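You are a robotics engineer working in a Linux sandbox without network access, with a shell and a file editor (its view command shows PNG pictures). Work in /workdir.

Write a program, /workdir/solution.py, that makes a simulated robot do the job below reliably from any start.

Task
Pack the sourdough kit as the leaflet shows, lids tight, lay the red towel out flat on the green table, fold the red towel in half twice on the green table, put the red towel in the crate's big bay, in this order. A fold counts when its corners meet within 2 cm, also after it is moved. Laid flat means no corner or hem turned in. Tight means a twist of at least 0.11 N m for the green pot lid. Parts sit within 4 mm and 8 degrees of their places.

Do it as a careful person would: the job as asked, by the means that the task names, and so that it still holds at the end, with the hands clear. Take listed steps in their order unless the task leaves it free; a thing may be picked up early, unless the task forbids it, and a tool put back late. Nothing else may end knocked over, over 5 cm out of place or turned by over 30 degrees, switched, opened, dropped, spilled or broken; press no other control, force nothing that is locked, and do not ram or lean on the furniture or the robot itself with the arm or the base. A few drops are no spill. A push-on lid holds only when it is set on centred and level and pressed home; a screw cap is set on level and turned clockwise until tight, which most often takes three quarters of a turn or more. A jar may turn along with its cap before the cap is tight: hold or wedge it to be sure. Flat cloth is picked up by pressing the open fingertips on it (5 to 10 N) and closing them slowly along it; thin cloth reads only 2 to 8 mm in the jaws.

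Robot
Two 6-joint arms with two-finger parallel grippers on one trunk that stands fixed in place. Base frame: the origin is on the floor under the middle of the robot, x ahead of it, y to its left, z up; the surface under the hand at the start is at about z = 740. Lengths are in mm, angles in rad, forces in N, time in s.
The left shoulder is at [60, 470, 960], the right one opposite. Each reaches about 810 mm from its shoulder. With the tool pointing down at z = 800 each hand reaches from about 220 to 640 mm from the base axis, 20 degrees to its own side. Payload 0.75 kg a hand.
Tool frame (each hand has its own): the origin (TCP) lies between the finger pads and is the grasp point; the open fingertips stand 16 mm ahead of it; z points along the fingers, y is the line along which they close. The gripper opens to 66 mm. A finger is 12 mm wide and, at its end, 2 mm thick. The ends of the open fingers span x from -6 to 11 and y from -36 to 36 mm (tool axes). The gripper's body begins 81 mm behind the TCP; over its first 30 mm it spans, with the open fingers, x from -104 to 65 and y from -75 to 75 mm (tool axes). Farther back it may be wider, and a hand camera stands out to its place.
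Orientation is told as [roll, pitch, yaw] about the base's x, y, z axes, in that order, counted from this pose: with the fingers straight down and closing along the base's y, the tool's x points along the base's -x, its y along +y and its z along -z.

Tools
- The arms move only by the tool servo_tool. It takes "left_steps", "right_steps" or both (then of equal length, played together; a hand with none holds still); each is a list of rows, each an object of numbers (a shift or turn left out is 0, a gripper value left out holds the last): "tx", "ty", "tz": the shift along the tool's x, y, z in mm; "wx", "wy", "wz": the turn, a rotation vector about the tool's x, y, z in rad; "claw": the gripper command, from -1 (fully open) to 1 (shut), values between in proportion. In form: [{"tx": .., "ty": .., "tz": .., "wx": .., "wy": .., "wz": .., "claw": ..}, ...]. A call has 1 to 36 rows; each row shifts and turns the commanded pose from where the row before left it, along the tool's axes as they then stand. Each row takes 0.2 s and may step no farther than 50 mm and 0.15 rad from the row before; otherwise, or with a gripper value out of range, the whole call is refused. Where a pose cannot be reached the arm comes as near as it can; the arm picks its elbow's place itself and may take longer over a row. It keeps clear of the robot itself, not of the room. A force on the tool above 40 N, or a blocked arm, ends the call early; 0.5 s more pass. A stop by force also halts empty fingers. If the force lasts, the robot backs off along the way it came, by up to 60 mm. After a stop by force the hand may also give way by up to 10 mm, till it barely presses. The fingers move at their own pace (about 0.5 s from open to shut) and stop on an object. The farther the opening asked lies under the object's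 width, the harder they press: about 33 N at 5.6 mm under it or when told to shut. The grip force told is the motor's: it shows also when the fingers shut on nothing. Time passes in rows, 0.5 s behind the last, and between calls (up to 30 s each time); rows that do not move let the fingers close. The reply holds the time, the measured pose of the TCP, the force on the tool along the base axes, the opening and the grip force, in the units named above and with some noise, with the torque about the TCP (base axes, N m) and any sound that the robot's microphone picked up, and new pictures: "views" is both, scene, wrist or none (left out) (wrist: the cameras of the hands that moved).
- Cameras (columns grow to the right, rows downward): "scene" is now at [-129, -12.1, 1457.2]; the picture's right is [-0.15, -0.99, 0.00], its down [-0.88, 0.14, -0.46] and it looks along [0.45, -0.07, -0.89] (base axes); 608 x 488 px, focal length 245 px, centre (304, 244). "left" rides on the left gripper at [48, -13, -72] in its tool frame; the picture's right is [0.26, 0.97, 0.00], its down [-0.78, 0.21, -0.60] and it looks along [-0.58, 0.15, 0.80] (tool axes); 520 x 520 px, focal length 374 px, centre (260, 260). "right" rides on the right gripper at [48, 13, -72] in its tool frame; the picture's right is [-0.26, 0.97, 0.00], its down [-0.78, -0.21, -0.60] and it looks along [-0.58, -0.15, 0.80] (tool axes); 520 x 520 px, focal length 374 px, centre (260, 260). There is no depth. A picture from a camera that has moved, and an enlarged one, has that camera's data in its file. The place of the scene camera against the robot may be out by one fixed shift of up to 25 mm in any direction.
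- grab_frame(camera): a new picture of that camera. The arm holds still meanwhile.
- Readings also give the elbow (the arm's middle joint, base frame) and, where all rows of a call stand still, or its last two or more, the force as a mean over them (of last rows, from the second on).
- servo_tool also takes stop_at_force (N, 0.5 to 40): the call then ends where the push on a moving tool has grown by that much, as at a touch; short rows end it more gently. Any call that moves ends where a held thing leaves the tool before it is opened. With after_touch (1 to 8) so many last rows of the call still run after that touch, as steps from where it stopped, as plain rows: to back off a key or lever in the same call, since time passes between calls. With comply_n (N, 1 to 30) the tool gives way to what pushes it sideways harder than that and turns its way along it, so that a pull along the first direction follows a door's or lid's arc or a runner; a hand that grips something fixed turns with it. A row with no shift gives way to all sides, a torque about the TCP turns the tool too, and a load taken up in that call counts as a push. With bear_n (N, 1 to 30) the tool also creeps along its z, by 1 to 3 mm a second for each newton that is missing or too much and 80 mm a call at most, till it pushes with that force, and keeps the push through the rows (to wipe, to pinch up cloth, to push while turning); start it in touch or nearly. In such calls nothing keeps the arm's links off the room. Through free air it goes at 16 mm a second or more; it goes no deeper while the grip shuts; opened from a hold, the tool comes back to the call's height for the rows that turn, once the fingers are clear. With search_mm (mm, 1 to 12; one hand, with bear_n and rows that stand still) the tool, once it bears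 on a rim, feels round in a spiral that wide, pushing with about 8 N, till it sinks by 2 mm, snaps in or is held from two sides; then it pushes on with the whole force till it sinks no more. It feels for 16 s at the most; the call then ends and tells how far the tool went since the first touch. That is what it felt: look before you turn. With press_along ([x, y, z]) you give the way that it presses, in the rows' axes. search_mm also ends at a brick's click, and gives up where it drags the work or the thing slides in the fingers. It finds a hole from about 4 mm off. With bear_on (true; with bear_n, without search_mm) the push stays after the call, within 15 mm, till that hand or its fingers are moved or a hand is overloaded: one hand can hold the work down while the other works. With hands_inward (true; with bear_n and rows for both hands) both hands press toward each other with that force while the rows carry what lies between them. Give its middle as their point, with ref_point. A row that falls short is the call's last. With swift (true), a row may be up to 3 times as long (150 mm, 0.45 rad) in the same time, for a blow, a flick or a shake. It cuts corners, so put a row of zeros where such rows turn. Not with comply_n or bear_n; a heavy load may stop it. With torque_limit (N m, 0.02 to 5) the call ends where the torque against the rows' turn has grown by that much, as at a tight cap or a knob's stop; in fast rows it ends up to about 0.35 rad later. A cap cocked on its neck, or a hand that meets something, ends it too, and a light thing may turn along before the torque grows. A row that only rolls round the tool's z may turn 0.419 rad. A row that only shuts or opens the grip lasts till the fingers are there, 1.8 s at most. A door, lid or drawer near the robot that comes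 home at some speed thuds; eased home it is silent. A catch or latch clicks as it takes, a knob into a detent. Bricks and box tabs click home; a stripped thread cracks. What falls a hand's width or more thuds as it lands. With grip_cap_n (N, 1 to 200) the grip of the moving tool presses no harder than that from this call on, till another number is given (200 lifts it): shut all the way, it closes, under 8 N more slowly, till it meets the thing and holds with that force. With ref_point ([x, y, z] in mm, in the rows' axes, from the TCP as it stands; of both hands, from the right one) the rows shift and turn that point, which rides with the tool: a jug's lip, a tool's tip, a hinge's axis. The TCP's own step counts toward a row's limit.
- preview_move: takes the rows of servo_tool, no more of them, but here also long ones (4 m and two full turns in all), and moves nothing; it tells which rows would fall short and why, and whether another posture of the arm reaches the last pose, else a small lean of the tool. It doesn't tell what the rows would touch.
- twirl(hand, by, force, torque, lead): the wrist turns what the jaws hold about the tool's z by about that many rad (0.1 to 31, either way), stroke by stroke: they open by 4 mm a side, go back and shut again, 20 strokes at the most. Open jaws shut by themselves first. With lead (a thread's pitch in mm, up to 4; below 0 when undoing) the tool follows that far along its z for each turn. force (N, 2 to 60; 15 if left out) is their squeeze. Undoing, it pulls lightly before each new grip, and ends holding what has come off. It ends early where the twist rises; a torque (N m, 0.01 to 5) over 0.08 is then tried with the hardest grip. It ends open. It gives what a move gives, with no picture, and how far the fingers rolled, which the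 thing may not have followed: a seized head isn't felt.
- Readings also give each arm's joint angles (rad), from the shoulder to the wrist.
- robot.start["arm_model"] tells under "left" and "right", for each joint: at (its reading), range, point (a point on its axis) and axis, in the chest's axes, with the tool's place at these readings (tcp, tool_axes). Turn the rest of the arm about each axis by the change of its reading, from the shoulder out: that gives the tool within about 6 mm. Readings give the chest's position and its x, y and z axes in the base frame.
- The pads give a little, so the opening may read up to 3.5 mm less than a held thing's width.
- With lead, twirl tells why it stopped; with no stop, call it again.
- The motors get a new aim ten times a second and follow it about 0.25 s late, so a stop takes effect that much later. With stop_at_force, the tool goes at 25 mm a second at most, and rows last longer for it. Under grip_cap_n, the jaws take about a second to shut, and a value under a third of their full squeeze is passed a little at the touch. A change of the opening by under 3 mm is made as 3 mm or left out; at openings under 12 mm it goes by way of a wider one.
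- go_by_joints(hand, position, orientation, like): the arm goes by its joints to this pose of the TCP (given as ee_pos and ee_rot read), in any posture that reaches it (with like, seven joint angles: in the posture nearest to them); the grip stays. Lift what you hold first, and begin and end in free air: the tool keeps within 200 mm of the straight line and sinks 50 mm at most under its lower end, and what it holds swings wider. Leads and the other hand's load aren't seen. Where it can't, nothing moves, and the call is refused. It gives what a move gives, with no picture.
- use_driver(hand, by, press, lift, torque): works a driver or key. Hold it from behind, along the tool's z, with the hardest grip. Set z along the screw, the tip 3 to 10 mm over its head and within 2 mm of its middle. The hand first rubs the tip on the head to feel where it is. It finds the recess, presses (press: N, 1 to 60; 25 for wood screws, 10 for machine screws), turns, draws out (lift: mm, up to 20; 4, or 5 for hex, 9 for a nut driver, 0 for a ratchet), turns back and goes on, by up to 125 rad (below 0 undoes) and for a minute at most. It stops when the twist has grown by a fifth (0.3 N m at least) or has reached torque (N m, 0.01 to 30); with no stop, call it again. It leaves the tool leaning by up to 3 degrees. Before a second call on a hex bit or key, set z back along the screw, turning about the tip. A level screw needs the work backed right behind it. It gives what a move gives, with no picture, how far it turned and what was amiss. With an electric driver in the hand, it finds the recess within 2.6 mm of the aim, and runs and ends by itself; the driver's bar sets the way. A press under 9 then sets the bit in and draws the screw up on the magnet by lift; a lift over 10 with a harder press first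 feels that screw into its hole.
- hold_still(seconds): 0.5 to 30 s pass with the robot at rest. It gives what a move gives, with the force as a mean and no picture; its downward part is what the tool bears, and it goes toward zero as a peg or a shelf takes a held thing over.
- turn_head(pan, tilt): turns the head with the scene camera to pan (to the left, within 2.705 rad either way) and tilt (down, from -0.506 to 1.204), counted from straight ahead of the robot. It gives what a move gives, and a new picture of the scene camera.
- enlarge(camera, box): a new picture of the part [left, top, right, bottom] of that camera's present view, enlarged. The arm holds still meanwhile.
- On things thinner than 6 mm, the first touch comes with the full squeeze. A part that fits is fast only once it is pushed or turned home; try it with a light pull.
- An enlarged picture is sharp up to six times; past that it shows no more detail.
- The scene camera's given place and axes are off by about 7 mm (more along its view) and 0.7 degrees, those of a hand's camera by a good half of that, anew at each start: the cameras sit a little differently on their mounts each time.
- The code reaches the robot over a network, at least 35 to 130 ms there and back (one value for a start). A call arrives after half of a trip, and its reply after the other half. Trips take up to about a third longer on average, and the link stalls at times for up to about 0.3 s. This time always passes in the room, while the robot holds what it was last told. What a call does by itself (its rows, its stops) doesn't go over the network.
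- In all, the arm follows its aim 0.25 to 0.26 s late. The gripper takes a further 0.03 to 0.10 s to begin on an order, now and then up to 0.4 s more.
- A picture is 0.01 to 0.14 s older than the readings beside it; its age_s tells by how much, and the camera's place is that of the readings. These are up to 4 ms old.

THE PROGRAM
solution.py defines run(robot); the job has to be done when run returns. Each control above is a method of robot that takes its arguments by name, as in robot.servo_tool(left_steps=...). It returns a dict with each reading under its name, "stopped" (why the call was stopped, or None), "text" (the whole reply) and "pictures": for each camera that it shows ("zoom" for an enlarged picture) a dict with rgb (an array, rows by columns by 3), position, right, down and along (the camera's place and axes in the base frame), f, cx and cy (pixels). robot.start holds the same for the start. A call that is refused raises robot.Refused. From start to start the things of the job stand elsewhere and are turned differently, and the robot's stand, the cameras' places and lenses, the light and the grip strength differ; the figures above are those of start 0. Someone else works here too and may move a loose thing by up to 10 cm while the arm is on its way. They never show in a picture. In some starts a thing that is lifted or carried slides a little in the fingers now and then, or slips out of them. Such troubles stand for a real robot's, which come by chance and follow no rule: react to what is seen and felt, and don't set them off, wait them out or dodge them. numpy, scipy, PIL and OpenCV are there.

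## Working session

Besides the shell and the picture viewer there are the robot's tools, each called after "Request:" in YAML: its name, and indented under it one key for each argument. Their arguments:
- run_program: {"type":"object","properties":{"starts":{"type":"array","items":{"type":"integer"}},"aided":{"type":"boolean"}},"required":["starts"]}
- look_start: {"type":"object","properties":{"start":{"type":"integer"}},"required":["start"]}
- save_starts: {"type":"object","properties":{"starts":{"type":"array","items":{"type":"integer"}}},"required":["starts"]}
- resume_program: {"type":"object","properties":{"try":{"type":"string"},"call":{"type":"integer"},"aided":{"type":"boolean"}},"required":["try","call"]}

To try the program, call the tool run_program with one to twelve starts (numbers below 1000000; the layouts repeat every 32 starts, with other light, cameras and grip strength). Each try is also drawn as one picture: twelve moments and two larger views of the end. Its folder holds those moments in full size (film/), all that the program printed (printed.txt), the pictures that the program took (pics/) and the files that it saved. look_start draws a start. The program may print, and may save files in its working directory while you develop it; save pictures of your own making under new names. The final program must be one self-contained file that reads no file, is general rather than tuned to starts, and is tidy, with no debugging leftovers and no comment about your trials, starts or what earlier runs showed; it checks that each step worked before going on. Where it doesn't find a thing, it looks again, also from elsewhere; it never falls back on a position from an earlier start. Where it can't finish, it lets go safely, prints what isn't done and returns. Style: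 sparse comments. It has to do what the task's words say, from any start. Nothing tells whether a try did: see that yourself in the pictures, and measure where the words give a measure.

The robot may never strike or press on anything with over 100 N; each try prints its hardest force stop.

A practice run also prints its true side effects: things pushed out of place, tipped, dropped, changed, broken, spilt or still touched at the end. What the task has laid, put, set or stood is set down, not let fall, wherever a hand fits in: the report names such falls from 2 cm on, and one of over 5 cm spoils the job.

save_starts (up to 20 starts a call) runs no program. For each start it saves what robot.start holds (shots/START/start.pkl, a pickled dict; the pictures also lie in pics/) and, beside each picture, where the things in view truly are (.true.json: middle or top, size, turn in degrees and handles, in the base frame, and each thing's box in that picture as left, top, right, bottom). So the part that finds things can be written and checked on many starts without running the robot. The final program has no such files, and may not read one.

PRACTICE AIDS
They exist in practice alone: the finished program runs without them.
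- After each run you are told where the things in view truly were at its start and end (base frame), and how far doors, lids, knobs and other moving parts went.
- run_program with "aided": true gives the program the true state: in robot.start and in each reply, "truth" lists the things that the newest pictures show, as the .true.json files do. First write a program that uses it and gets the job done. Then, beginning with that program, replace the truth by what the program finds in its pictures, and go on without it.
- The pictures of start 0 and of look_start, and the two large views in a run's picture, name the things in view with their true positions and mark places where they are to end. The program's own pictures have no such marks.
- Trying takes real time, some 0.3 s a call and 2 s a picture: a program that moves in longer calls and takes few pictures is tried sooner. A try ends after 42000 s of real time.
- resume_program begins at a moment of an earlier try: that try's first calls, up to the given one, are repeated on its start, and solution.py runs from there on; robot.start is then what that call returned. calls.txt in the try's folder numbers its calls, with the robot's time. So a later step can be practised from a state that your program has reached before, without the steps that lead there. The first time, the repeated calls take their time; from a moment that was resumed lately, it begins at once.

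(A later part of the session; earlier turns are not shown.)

View /workdir/v/a.png

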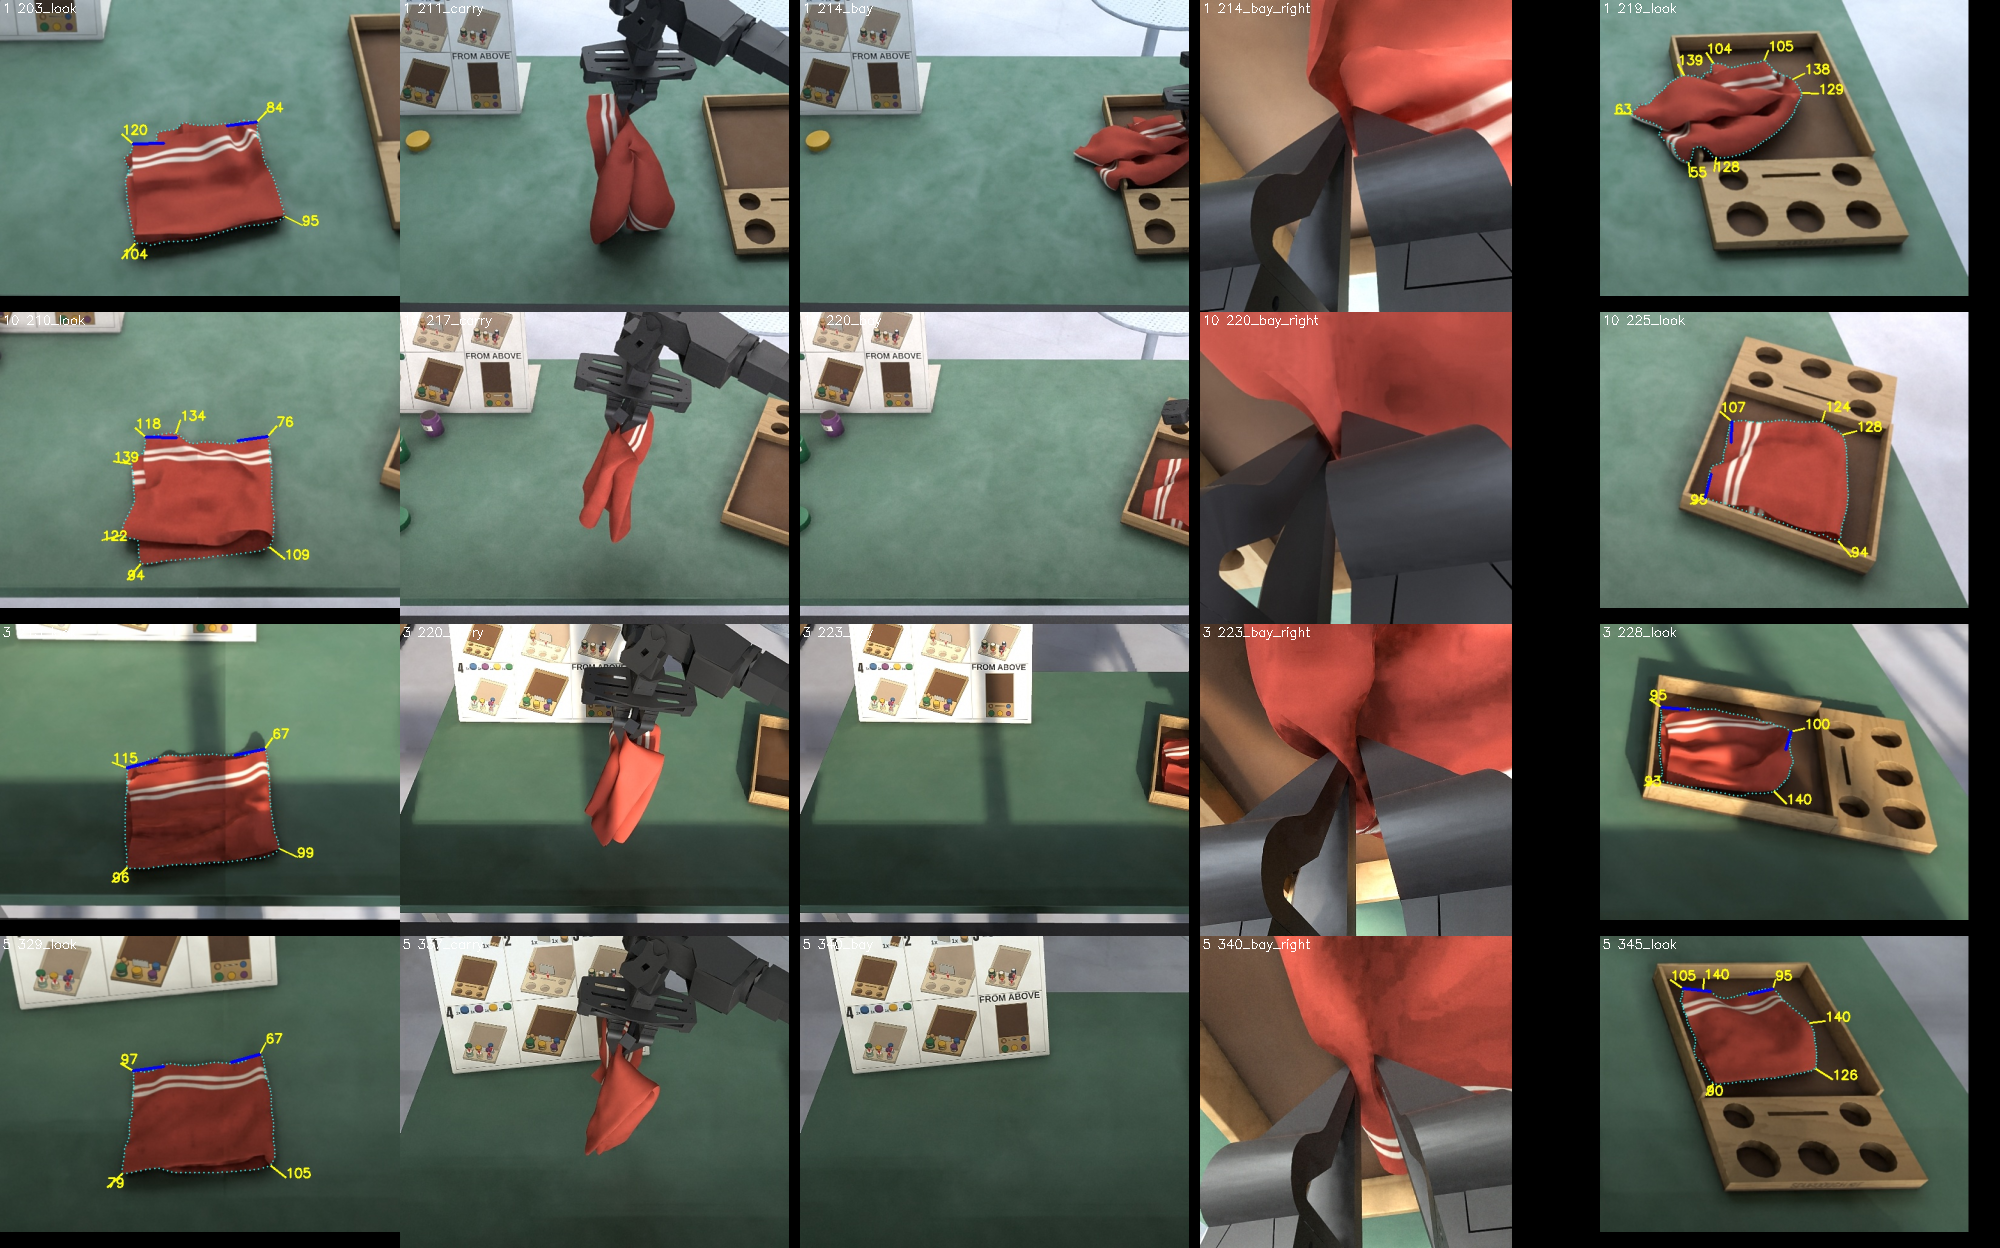

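```bash
cd /workdir && wc -l src/*.py && cat src/10_geom.py src/20_view.py src/30_kin.py src/40_rig.py
```

```text
   94 src/10_geom.py
  371 src/20_view.py
   40 src/30_kin.py
  259 src/40_rig.py
  248 src/50_scene.py
   71 src/55_plan.py
  445 src/60_kit.py
  110 src/70_towel.py
  402 src/75_fold.py
 2040 total
"""Packs the sourdough kit, lays out and folds the red towel and puts it in the crate's bay."""
import collections
import contextlib
import itertools

import cv2
import numpy as np
from scipy import ndimage, stats
from scipy.spatial import cKDTree
from scipy.spatial.transform import Rotation

TABLE = 740.0
DEG = np.pi / 180
X, Y, Z = np.eye(3)
norm = np.linalg.norm


class Trouble(Exception):
    """A step did not work."""


# ---------------------------------------------------------------- geometry

def first(option):
    return option[0]


def spin(vector):
    return cv2.Rodrigues(np.asarray(vector, float))[0]


def pose(p=(0, 0, 0), R=np.eye(3)):
    T = np.eye(4)
    T[:3, :3], T[:3, 3] = R, p
    return T


def standing(xy, yaw=0.0, z=TABLE):
    return pose([xy[0], xy[1], z], spin(yaw * Z))


def inverse(T):
    return pose(-T[:3, :3].T @ T[:3, 3], T[:3, :3].T)


def carry(T, points):
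    return np.asarray(points, float) @ T[:3, :3].T + T[:3, 3]


def shifted(T, by):
    return pose(T[:3, 3] + by, T[:3, :3])


def nudged(T, twist):
    return pose(T[:3, 3] + twist[:3], spin(twist[3:]) @ T[:3, :3])


def gap(A, B):
    return np.r_[B[:3, 3] - A[:3, 3], Rotation.from_matrix(B[:3, :3] @ A[:3, :3].T).as_rotvec()]


def unit(v):
    v = np.asarray(v, float)
    return v / (norm(v, axis=-1, keepdims=True) + 1e-12)


def wrap(angle):
    return (angle + np.pi) % (2 * np.pi) - np.pi


def bearing(v):
    return np.arctan2(v[1], v[0])


def heading(angle):
    return np.array([np.cos(angle), np.sin(angle), 0.0])


def tilt(T):
    return np.arccos(np.clip(T[2, 2], -1, 1))


def upright(T, p):
    return standing(p, bearing(T[:3, 0]), p[2])


def spread(*sigmas):
    """Covariance of a twist from three deviations in mm and three in degrees."""
    return np.diag((np.array(sigmas, float) * [1, 1, 1, DEG, DEG, DEG] + 1e-5) ** 2)


def downward(yaw, lean=0.0):
    """Tool axes with the fingers pointing down, leaning toward the bearing yaw."""
    return spin(yaw * Z) @ spin((np.pi - lean) * Y)
# ---------------------------------------------------------------- pictures

# Each tint is a stretch in the plane of log(R/G) and log(B/G), with a tolerance.
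TINTS = {
    'table': ((-.22, -.13), (-.29, -.19), .10),
    'green': ((-.60, -.28), (-1.2, -.48), .19),
    'yellow': ((.17, -.72), (.32, -1.9), .20),
    'blue': ((-.36, .24), (-.8, .55), .20),
    'purple': ((.22, .22), (.65, .65), .16),
    'red': ((.66, -.13), (1.7, -.3), .24),
    'wood': ((.12, -.24), (.30, -.60), .11),
    'grey': ((.01, -.07), (-.01, .06), .10),
}


class View:
    """A picture and the pose T of its camera."""

    def __init__(self, rgb, T, f, centre):
        self.T, self.f, self.centre = T, f, np.asarray(centre) - 0.5
        self.rgb = cv2.GaussianBlur(np.asarray(rgb, np.float32), (0, 0), 0.8)
        self.size = np.array(self.rgb.shape[1::-1])
        self.clear = np.ones(self.rgb.shape[:2], np.float32)
        logs = np.log(self.rgb + 6)
        self.chroma = logs[..., ::2] - logs[..., 1:2]
        usual = np.float32([-.255, -.155])
        table = self.chroma[::4, ::4].reshape(-1, 2)
        table = table[norm(table - usual, axis=1) < .16]
        if len(table) > 200:
            self.chroma -= np.median(table, 0) - usual
        self.maps = {}

    @property
    def eye(self):
        return self.T[:3, 3]

    def tint(self, name):
        if name not in self.maps:
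            if name == 'white':
                self.maps[name] = self.tint('grey') * np.clip(self.rgb[..., 1] / 40 - 2, 0, 1)
            else:
                a, b, tolerance = map(np.float32, TINTS[name])
                along = np.clip((self.chroma - a) @ (b - a) / ((b - a) @ (b - a)), 0, 1)
                off = norm(self.chroma - a - along[..., None] * (b - a), axis=2)
                self.maps[name] = np.clip(2 - 1.5 * off / tolerance, 0, 1)
        return self.maps[name]

    def project(self, points):
        d = (np.asarray(points) - self.eye) @ self.T[:3, :3]
        return d[..., :2] / np.maximum(d[..., 2:], 1) * self.f + self.centre

    def onto(self, pixels, z):
        d = (np.asarray(pixels) - self.centre) / self.f @ self.T[:3, :2].T + self.T[:3, 2]
        return self.eye + d * (z - self.eye[2]) / d[..., 2:]

    def sees(self, points):
        return sample(self.clear, self.project(points)) > 0.99


def sample(image, pixels):
    grid = np.asarray(pixels, np.float32)
    if not grid.size:
        return np.zeros(grid.shape[:-1] + image.shape[2:])
    values = cv2.remap(image, grid.reshape(-1, grid.shape[-2], 2), None, cv2.INTER_LINEAR)
    return values.reshape(grid.shape[:-1] + image.shape[2:])


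def camera_pose(picture):
    axes = np.array([picture['right'], picture['down'], picture['along']], float).T
    return pose(picture['position'], Rotation.from_matrix(axes).as_matrix())


def blobs(mask, least):
    """The connected patches of a mask, largest first."""
    count, labels, stats, _ = cv2.connectedComponentsWithStats(np.uint8(mask))
    order = sorted(range(1, count), key=lambda k: -stats[k, 4])
    return [labels == k for k in order if stats[k, 4] >= least]


# ---------------------------------------------------------------- shapes

def drum(radius, low, high):
    return np.array([-radius, -radius, low]), np.array([radius, radius, high]), True


def block(low, high):
    return np.array(low, float), np.array(high, float), False


def line(a, b, out, step):
    """Edge samples: each a point, the edge's direction and the way out of the coloured side."""
    a, b = np.array(a, float), np.array(b, float)
    count = int(np.clip(norm(b - a) / step, 1, 120))
    points = a + (np.arange(count)[:, None] + 0.5) / count * (b - a)
    return np.stack(np.broadcast_arrays(points, unit(b - a), out), 1)


def ring(centre, radius, step, outward=1.0, rise=0.0):
    angles = np.linspace(0, 2 * np.pi, int(2 * np.pi * radius / step) + 6, endpoint=False)
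    radial = np.c_[np.cos(angles), np.sin(angles), 0 * angles]
    return np.stack([centre + radius * radial, np.cross(Z, radial), outward * radial + rise * Z], 1)


def drum_outline(low, high, eye, step):
    radius, edges = high[0], []
    for z, side in ((low[2], -1), (high[2], 1)):
        rim = ring(z * Z, radius, step, 0.7, 0.7 * side)
        wall_shows = rim[:, 0, :2] @ eye[:2] > radius ** 2
        edges.append(rim[wall_shows != (side * (eye[2] - z) > 0)])
    if norm(eye[:2]) > radius:
        for side in (-1, 1):
            out = heading(bearing(eye) + side * np.arccos(radius / norm(eye[:2])))
            edges.append(line(radius * out + low[2] * Z, radius * out + high[2] * Z, out, step))
    return edges


def block_outline(low, high, eye, step):
    faces = [(k, side, bound[k]) for k in range(3) for side, bound in ((-1, low), (1, high))]
    edges = []
    for i, si, ci in faces:
        for j, sj, cj in faces:
            if i != j and si * (eye[i] - ci) > 0 >= sj * (eye[j] - cj):
                a, b, out = low.copy(), high.copy(), np.zeros(3)
                a[[i, j]] = b[[i, j]] = ci, cj
                out[[i, j]] = 0.7 * si, 0.7 * sj
                edges.append(line(a, b, out, step))
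    return edges


class Thing:
    """A rigid thing made of drums and blocks; T is the pose of the middle of its foot."""

    def __init__(self, name, tint, solids, rims=(), seat=None):
        self.name, self.tint, self.solids, self.rims, self.seat = name, tint, solids, rims, seat
        self.is_round = solids[0][2]
        self.radius = max(high[0] for _, high, _ in solids)
        self.width = 2 * max(high[1] for _, high, _ in solids)
        self.height = max([high[2] for _, high, _ in solids] + [centre[2] for centre, _ in rims])
        self.T = None

    @property
    def foot(self):
        return self.T[:3, 3]

    @property
    def middle(self):
        return carry(self.T, self.height / 2 * Z)

    @property
    def top(self):
        return max(carry(self.T, corners)[:, 2].max() for corners in self.corners())

    def corners(self):
        """For each solid, points that span it, in the thing's own frame."""
        for low, high, is_round in self.solids:
            plan = (ring(0 * Z, high[0], 12)[:, 0, :2] if is_round else
                    [(x, y) for x in np.linspace(low[0], high[0], 5) for y in (low[1], high[1])])
            yield np.array([[x, y, z] for x, y in plan for z in (low[2], high[2])])

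    def cast(self, eye, points):
        """Where the rays from the eye first meet the thing; 1 is at the points."""
        back = inverse(self.T)
        o = carry(back, eye)
        d = carry(back, points) - o + 1e-9
        nearest = np.full(len(d), np.inf)
        for low, high, is_round in self.solids:
            a, b = (low - o) / d, (high - o) / d
            near, far = np.minimum(a, b).max(1), np.maximum(a, b).min(1)
            if is_round:
                A, B = (d[:, :2] ** 2).sum(1), d[:, :2] @ o[:2]
                root = np.sqrt(np.maximum(B * B - A * (o[:2] @ o[:2] - high[0] ** 2), 0))
                near, far = np.maximum(near, (-B - root) / A), np.minimum(far, (root - B) / A)
            nearest = np.where((0 < near) & (near < far), np.minimum(nearest, near), nearest)
        return nearest

    def contour(self, eye, step):
        return np.vstack([edge for low, high, is_round in self.solids
                          for edge in (drum_outline if is_round else block_outline)(low, high, eye, step)])

    def markings(self, step):
        return [ring(np.array(centre, float), radius, step, -1.0) for centre, radius in self.rims]

    def outline(self, view):
        step = 4 * norm(view.eye - self.middle) / view.f
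        contour = self.contour(carry(inverse(self.T), view.eye), step)
        edges = np.vstack([contour] + self.markings(step)) @ self.T[:3, :3].T
        edges[:, 0] += self.foot
        meets = self.cast(view.eye, edges[:, 0] + 0.8 * edges[:, 2])
        return edges[np.where(np.arange(len(edges)) < len(contour), np.isinf(meets), meets > 0.999)]


class Crate(Thing):
    DECK, FLOOR = 23.0, 5.0
    HOLES = ((-78, -161, 27.3), (0, -161, 24.85), (78, -161, 22.4), (78, -95, 19.9), (-82, -95, 20.4))
    SLOT = np.array([0, -93.0, 0])
    BAY = np.array([0, 62.0, FLOOR])

    def __init__(self):
        solids = [block((-126, -195, 0), (126, -65, self.DECK)), block((-126, 190, 0), (126, 195, 36)),
                  block((-126, -65, 0), (-121, 195, 36)), block((121, -65, 0), (126, 195, 36))]
        super().__init__('crate', 'wood', solids, [((x, y, self.DECK), r) for x, y, r in self.HOLES])

    def contour(self, eye, step):
        edges = super().contour(eye, step)
        inside = (np.abs(edges[:, 0, :2]) < (125, 194)).all(1)
        edges[inside, 0, 2] = np.maximum(edges[inside, 0, 2], self.FLOOR)
        return edges

    def markings(self, step):
        slot = self.SLOT + self.DECK * Z
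        sides = [line(slot + side * across - along, slot + side * across + along, -side * unit(across), step)
                 for across, along in ((3.05 * Y, 40 * X), (41.3 * X, 2 * Y)) for side in (-1, 1)]
        return super().markings(step) + sides


class Table(Thing):
    def __init__(self):
        super().__init__('table', 'table', [block((-350, -600, -25), (350, 600, 0))])

    def contour(self, eye, step):
        edges = super().contour(eye, step)
        return edges[edges[:, 0, 2] > -0.1]


class Fingers(Thing):
    """The two wedges of a gripper, in its tool frame."""

    def __init__(self, opening):
        super().__init__('fingers', 'grey', [drum(1, 0, 1)])
        self.opening, self.T = opening, pose()

    def hulls(self, view, length):
        for side in (-1, 1):
            corners = np.array([[x, side * (self.opening / 2 + y), 15.7 - d] for d in (0, length)
                                for x in (8.4 + .196 * d, -1.6 - .353 * d) for y in (.095 * d, 1.65 + .445 * d)])
            yield corners[cv2.convexHull(np.float32(view.project(corners)), returnPoints=False)[:, 0]]

    def outline(self, view):
        edges = np.vstack([line(a, b, unit(np.cross(b - a, a - view.eye)), 0.8)
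                           for hull in self.hulls(view, 30) for a, b in zip(hull, np.roll(hull, -1, 0))])
        return edges[edges[:, 0, 2] > -6]

    def mask(self, view):
        for hull in self.hulls(view, 75):
            corners = np.int32(view.project(hull))
            cv2.fillConvexPoly(view.clear, corners, 0.0)
            cv2.polylines(view.clear, [corners], True, 0.0, 5)


# ---------------------------------------------------------------- fitting shapes to pictures

def trace(view, thing, others=()):
    """The thing's visible edge points, their pixels and their outward normals in the picture."""
    edges = thing.outline(view)
    edges = edges[view.sees(edges[:, 0])]
    for other in others:
        if other is not thing:
            behind = np.inf if other.tint == thing.tint else 1.0
            edges = edges[(other.cast(view.eye, edges[:, 0] + 1.5 * edges[:, 2] + 1.5 * Z) >= behind)
                          & (other.cast(view.eye, edges[:, 0] - edges[:, 2] + 1.5 * Z) >= 1.0)]
    pixels = view.project(edges[:, 0])
    normals = unit(view.project(edges[:, 0] + edges[:, 1]) - pixels)[:, ::-1] * (1, -1)
    outward = ((view.project(edges[:, 0] + edges[:, 2]) - pixels) * normals).sum(1)
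    return edges[:, 0], pixels, normals * np.sign(outward)[:, None]


def probe(view, tint, pixels, normals, reach, any_edge=False):
    """How far out along each normal the picture's edge lies, and how distinct it is (0 to 1)."""
    steps = np.arange(-reach - 3.5, reach + 3.6, 0.5)
    grid = pixels[:, None] + steps[:, None] * normals[:, None]
    beside = normals[:, None, ::-1] * (1.2, -1.2)
    rgb = (sample(view.rgb, grid + beside) + sample(view.rgb, grid - beside)) / 2
    member, clear = sample(view.tint(tint), grid), sample(view.clear, grid) > 0.99
    change = (rgb[:, 4:-8] - rgb[:, 8:-4]) / (rgb.mean((1, 2), keepdims=True) + 20)
    contrast = norm(change, axis=2)
    fitting = np.maximum(member[:, :-12] - member[:, 12:], 0)
    if tint in ('wood', 'white'):
        fitting = np.maximum(fitting, member[:, :-12] * np.minimum(change[..., 0] * 8, 1))
    if any_edge:
        fitting = np.maximum(fitting, np.minimum(5 * contrast, 0.7))
    fitting *= clear[:, :-12] & clear[:, 12:]
    before, middle, after = contrast[:, :-2], contrast[:, 1:-1], contrast[:, 2:]
    fitting = fitting[:, 1:-1] * (middle >= np.maximum(before, after))
    offsets = steps[7:-7] + (after - before) / np.maximum(8 * middle - 4 * before - 4 * after, 1e-3)
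    best = np.arange(len(pixels)), (middle * fitting * np.exp(-0.5 * (steps[7:-7] / reach) ** 2)).argmax(1)
    return np.clip(offsets[best], -reach, reach), fitting[best]


def match(view, traces, reach, width=3):
    """The shift of the traced outlines, within reach pixels, that best agrees with the tints."""
< truncated lines 396-455 >
...) + 8)
            depth = (points - view.eye) @ view.T[:3, 2]
            pull = np.c_[view.f * normals, -((pixels - view.centre) * normals).sum(1)] / depth[:, None]
            pull = pull @ view.T[:3, :3].T
            slope = np.zeros((len(points), len(prior)))
            slope[:, :6] = -np.c_[pull, np.cross(points - view.eye, pull)]
            slope[:, 6 * k:6 * k + 6] = np.c_[pull, np.cross(points - thing.foot, pull)]
            slopes.append(slope)
            offsets.append(offset)
            strengths.append(strength * (strength > 0.2))
        if not slopes:
            break
        slope, offset, strength = np.vstack(slopes), np.concatenate(offsets), np.concatenate(strengths)
        gone = np.concatenate([gap(origin, body.T) for origin, body in zip(origins, bodies)])
        step = np.zeros(len(prior))
        for scale in (1, 0.5, 0.35, 0.3):
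            weight = strength / (1 + ((offset - slope @ step) / (scale * reach)) ** 2) ** 2
            normal = slope.T @ (weight[:, None] * slope) + prior
            step = np.linalg.solve(normal, slope.T @ (weight * offset) - prior @ gone)
        for body, twist in zip(bodies, step.reshape(-1, 6)):
            body.T = nudged(body.T, twist)
    return found, np.linalg.inv(normal)[:6, :6]
# ---------------------------------------------------------------- arm geometry

UPPER = np.array([59.4, 0, 300.0])
LINKS = (0 * Z, UPPER, 300 * Z, 0 * Z, 199.7 * Z, 0 * Z)
AXES = (Z, Y, Y, Z, Y, Z)
REACH = 602.0


def forward(shoulder, q):
    """The tool pose and its Jacobian."""
    p, R, joints = shoulder, np.eye(3), []
    for axis, link, angle in zip(AXES, LINKS, q):
        joints.append((p, R @ axis))
        R = R @ spin(axis * angle)
        p = p + R @ link
    return pose(p, R), np.array([np.r_[np.cross(axis, p - at), axis] for at, axis in joints]).T


def wrist(T):
    return carry(T, -LINKS[4])


def backward(shoulder, T):
    w = wrist(T) - shoulder
    a, b = norm(UPPER), norm(LINKS[2])
    d = min(norm(w), a + b - 0.01)
    rise = np.arccos((a * a + d * d - b * b) / (2 * a * d))
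    bend = np.arccos((d * d - a * a - b * b) / (2 * a * b))
    crook = np.arctan2(UPPER[0], UPPER[2])
    q = [bearing(w), np.arctan2(norm(w[:2]), w[2]) - rise - crook, bend + crook]
    R = (spin(q[0] * Z) @ spin((q[1] + q[2]) * Y)).T @ T[:3, :3]
    return np.array(q + [bearing(R[:, 2]), np.arccos(np.clip(R[2, 2], -1, 1)), np.arctan2(R[2, 1], -R[2, 0])])


def weight_moments(q):
    """Roughly what each joint bears of the arm's weight, in N m."""
    T, J = forward(0 * Z, q)
    hand = J[2] + np.cross(J[3:].T, -110 * T[:3, 2])[:, 2]
    upper, fore = (spin(q[1] * Y) @ UPPER)[0], 300 * np.sin(q[1] + q[2])
    return (-7 * hand + [0, 12 * upper + 4 * fore, 4 * fore, 0, 0, 0]) / 1000
# ---------------------------------------------------------------- the robot

OPEN = 66.0
TIP = np.array([3.4, 0, 15.7])
PAD = np.array([2.6, 0, 11.7])
FIXED = spread(0, 0, 0, 0, 0, 0)
STIFFNESS = np.array([345, 345, 345, 200, 200, 200]) * 1000.0
ROW_KEYS = ('tx', 'ty', 'tz', 'wx', 'wy', 'wz')


class Arm:
    """One arm. Poses are true ones: the errors of its readings are learnt from its camera."""

    def __init__(self, rig, side):
        self.rig, self.side = rig, side
        self.shoulder = np.array(rig.reply['arm_model'][side]['point'][1]) + np.round(rig.reply['chest position'])
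        self.sign = np.sign(self.shoulder[1])
        self.errors = np.zeros(18)  # joint zeros, twist of the base, twist of the tool
        self.doubt = np.diag(np.r_[(DEG * np.array([1, .3, .4, 2.5, 2, 2.5])) ** 2,
                                   np.diag(spread(15, 15, 2, .15, .15, .1)), np.diag(spread(.8, .7, .5, .25, .3, .1))])
        self.mount = inverse(self.reading) @ camera_pose(rig.reply['pictures'][side])
        self.slack = np.zeros(6)
        self.command = pose(self.compensated(self.angles)[:3, 3], downward(0))
        self.bias = np.zeros(6)
        self.aim = self.load = self.hold = None

    @property
    def reading(self):
        R = Rotation.from_euler('xyz', self.rig.reply[self.side + '_ee_rot']).as_matrix()
        return pose(self.rig.reply[self.side + '_ee_pos'], R @ downward(0))

    @property
    def angles(self):
        return backward(self.shoulder, self.reading)

    @property
    def width(self):
        return self.rig.reply[self.side + '_grip_width']

    @property
    def tool(self):
        return self.true(self.angles, self.errors)

    @property
    def tip(self):
        return carry(self.tool, TIP)

    def frames(self, errors):
        return nudged(pose(self.shoulder), errors[6:12]), nudged(pose(), errors[12:])

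    def true(self, q, errors):
        base, tool = self.frames(errors)
        return base @ forward(0 * Z, q + errors[:6])[0] @ tool

    def joints(self, T):
        base, tool = self.frames(self.errors)
        return backward(0 * Z, inverse(base) @ T @ inverse(tool)) - self.errors[:6]

    def strain(self, T):
        """0 where the arm reaches the pose with ease, 1 at its limits."""
        w = wrist(T) - self.shoulder - self.errors[6:9]
        if norm(w) > REACH:
            return (norm(w) - REACH) / 40 + 1
        q = self.joints(T)
        return max(0, (norm(w) - REACH) / 40 + 1, (220 - norm(w[:2])) / 70, (0.55 - q[4]) / 0.33, (q[4] - 1.9) / 0.25,
                   (abs(q[5]) - 2.5) / 0.45, (abs(q[3]) - 2.4) / 0.5, (q[1] - 1.1) / 0.11)

    def radial(self, point):
        return bearing(point[:2] - self.shoulder[:2])

    def compensated(self, q):
        """The command under which the joints come to rest at q, given their sag and friction."""
        load = weight_moments(q)
        friction = np.array([4.0, 3.6 + 1.15 * abs(load[1]), 7.0, 2.2, 1.8, 5.0])
        return forward(self.shoulder, q + (friction * self.slack - 2.9 * load) / 1000)[0]

    def path(self, goal, speed=210.0, start=None, least=1):
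        start = self.tool if start is None else start
        qa, qb = self.joints(start), self.joints(goal)
        a, b = start[:3, 3], goal[:3, 3]
        halfway = self.true((qa + qb) / 2, self.errors)
        turn = norm(gap(start, halfway)[3:]) + norm(gap(halfway, goal)[3:])
        count = int(np.ceil(max(norm(b - a) / (0.2 * speed), turn / 0.11, np.abs(qb - qa).max() / 0.2, least)))
        strides = np.ones(count) if count < 2 else np.r_[0.5, np.ones(count - 1), 0.6, 0.2]
        return [pose(a + s * (b - a), self.true(qa + s * (qb - qa), self.errors)[:3, :3])
                for s in np.cumsum(strides) / strides.sum()]

    def row(self, command):
        step = gap(pose(), inverse(self.command) @ command)
        step /= max(1, norm(step[:3]) / 49.5, norm(step[3:]) / 0.149)
        self.command = self.command @ nudged(pose(), step)
        return dict(zip(ROW_KEYS, map(float, step)))

    def rows(self, path):
        rows, last = [], self.angles
        for T in path:
            q = self.joints(T)
            self.slack = np.clip(self.slack + (q - last) / 0.004, -1, 1)
            rows.append(self.row(nudged(self.compensated(q), self.bias)))
            last = q
        return rows

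    def resync(self):
        self.command, self.bias = self.reading, np.zeros(6)

    def go(self, *goals, **options):
        return self.rig.go(*[{self: goal} for goal in goals], **options)

    def miss(self, goal, point=TIP):
        return carry(self.tool, point) - carry(goal, point)

    def nudge(self, by, point=TIP):
        """A small shift of a point of the tool. The wrist, whose joints stick least, makes most of it."""
        centre = wrist(self.command)
        lever = carry(self.command, point) - centre
        turn = 0.7 * np.cross(lever, by * (1, 1, 0)) / (lever @ lever)
        command = pose(centre + by - np.cross(turn, lever), spin(turn) @ self.command[:3, :3]) @ pose(LINKS[4])
        self.act([self.row(command)])

    def lower(self, goal, point=TIP, stride=3.0, push=6.0, gate=None):
        """Sinks to the goal in short steered steps, or till the command is ahead by push; returns the height left.

        Down to the height gate it sinks slowly unless it is well centred."""
        lag, miss = 0.0, self.miss(goal, point)
        for _ in range(40):
            if miss[2] < 0.7 or lag > push:
                break
            down = min(stride, miss[2] + 0.5)
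            if gate is not None and gate + 1 < miss[2] < gate + 7 and norm(miss[:2]) > 1.0:
                down = 1.2
            self.nudge(np.r_[-0.6 * np.clip(miss[:2], -4, 4), -down], point)
            height, miss = miss[2], self.miss(goal, point)
            lag = max(0.85 * lag + down - (height - miss[2]), 0)
            log('     lower', miss, '%.1f' % lag)  #DBG
        return miss[2]

    def pressing(self, force, start):
        """The command, past the pose start, under which the joints push straight down."""
        q = self.joints(start)
        return self.true(q - force * forward(0 * Z, q)[1][2] / STIFFNESS, self.errors)

    def press(self, force, start):
        return self.rig.follow({self: self.path(self.pressing(force, start), 80, self.aim)}, touching=True)

    def roll(self, angle, step=0.14, **options):
        """Turns the last joint alone."""
        count = int(np.ceil(abs(angle) / step))
        self.command = self.command @ pose(R=spin(angle * Z))
        return self.act([{'wz': float(angle / count)}] * count, **options)

    def grip(self, opening, steps=1, **options):
        claws = 1 - 2 * np.linspace(self.width, opening, steps + 1)[1:] / OPEN
        return self.act([{'claw': float(np.clip(claw, -1, 1))} for claw in claws], **options)

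    def check_load(self):
        if self.load and self.width < max(self.load.width - 12, 0.8):
            part, self.load = self.load, None
            raise Trouble(f'the {part.name} slipped out of the fingers')

    def act(self, rows, **options):
        reply = self.rig.call('servo_tool', **{self.side + '_steps': rows}, **options)
        if 'bear_n' in options or reply['stopped']:
            self.resync()
        return reply

    def picture(self):
        """What the hand's camera sees, placed in the tool frame."""
        shot = self.rig.call('grab_frame', camera=self.side)['pictures'][self.side]
        return View(shot['rgb'], self.mount, shot['f'], (shot['cx'], shot['cy']))

    def find_mount(self, views):
        """Places the camera by the outline of the open fingers, against the brightest of all the backgrounds."""
        view = View(np.max([view.rgb for view in views], 0), self.mount, views[0].f, views[0].centre + 0.5)
        fingers = Fingers(self.width)
        slide(view, fingers, [pose()], np.array(list(itertools.product(range(-12, 13), repeat=3))))
        view.T, fingers.T = inverse(fingers.T) @ view.T, pose()
        align(view, {fingers: FIXED}, (), spread(5, 4, 5, .3, .3, .3), (4, 3, 2, 2), self.mount, any_edge=True)
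        log('  mount', self.side, '%.2f' % align(view, {fingers: FIXED}, reaches=(2,), any_edge=True)[0][fingers], tw(gap(self.mount, view.T)))  #DBG
        self.mount = view.T

    def camera_model(self):
        """The camera's pose, and how it changes with the errors."""
        q = self.angles
        T = self.true(q, self.errors) @ self.mount
        return T, np.array([gap(T, self.true(q, self.errors + 1e-5 * e) @ self.mount) for e in np.eye(18)]).T * 1e5


class Rig:
    """The robot: both arms and the scene camera."""

    def __init__(self, robot):
        self.robot, self.reply = robot, robot.start
        self.left, self.right = Arm(self, 'left'), Arm(self, 'right')
        self.arms = self.left, self.right
        self.head, self.sounds = None, ''

    def call(self, name, **arguments):
        reply = getattr(self.robot, name)(**arguments)
        record(name, arguments, reply)  #DBG
        self.sounds += str(reply.get('heard', ''))
        if 'left_ee_pos' in reply:
            self.reply = reply
        return reply

    def follow(self, paths, rest=0, touching=False, **options):
        """Plays the paths together; tells whether they ran to their end."""
        count = max(map(len, paths.values())) + rest
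        for arm, path in paths.items():
            arm.aim = path[-1]
        rows = {arm: arm.rows(path + path[-1:] * (count - len(path))) for arm, path in paths.items()}
        for at in range(0, count, 36):
            reply = self.call('servo_tool', **{arm.side + '_steps': rows[arm][at:at + 36] for arm in paths},
                              **options)
            if reply['stopped'] or any('out of reach' in key for key in reply):
                for arm in paths:
                    arm.resync()
                return False
        if not touching:
            for arm in paths:
                arm.bias = gap(arm.compensated(arm.angles), arm.command)
        return True

    def go(self, *legs, speed=210.0, **options):
        """Moves the arms in step through the legs, each of which gives a pose for every arm that moves."""
        paths = {arm: [arm.tool] for arm in legs[0]}
        for leg in legs:
            count = max(len(arm.path(goal, speed, paths[arm][-1])) for arm, goal in leg.items())
            for arm, goal in leg.items():
                paths[arm] += arm.path(goal, speed, paths[arm][-1], max(count - 2, 1))
        return self.follow({arm: path[1:] for arm, path in paths.items()}, **options)

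    def park(self, arms=None):
        paths = {}
        for arm in arms or self.arms:
            goal = pose([290, arm.sign * 620, 1000], downward(0))
            if norm(gap(arm.tool, goal)[:3]) > 40:
                raised = shifted(arm.tool, max(900 - arm.tool[2, 3], 0) * Z)
                paths[arm] = arm.path(raised) + arm.path(goal, start=raised)
        if paths:
            self.follow(paths)

    def face(self, pan, tilt):
        self.call('turn_head', pan=pan, tilt=tilt)
        self.call('hold_still', seconds=0.5)
        shot = self.call('grab_frame', camera='scene')['pictures']['scene']
        self.head = View(shot['rgb'], camera_pose(shot), shot['f'], (shot['cx'], shot['cy']))

    def overview(self, points, f):
        """An enlarged scene picture of focal length f, tiled so as to cover the points."""
        size = self.head.size
        pixels = np.clip(self.head.project(points), 0, size)
        tile = size * self.head.f / f
        counts = np.minimum(np.ceil(np.ptp(pixels, axis=0) / tile - 0.02), size // tile).astype(int)
        corner = np.clip((pixels.min(0) + pixels.max(0) - counts * tile) / 2, 0, size - counts * tile)
        shots = [[self.call('enlarge', camera='scene', box=np.r_[corner + tile * (i, j), corner + tile * (i + 1, j + 1)]
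                            .tolist())['pictures']['zoom'] for i in range(counts[0])] for j in range(counts[1])]
        shot = shots[0][0]
        return View(np.vstack([np.hstack([shot['rgb'] for shot in row]) for row in shots]),
                    self.head.T, shot['f'], (shot['cx'], shot['cy']))
```

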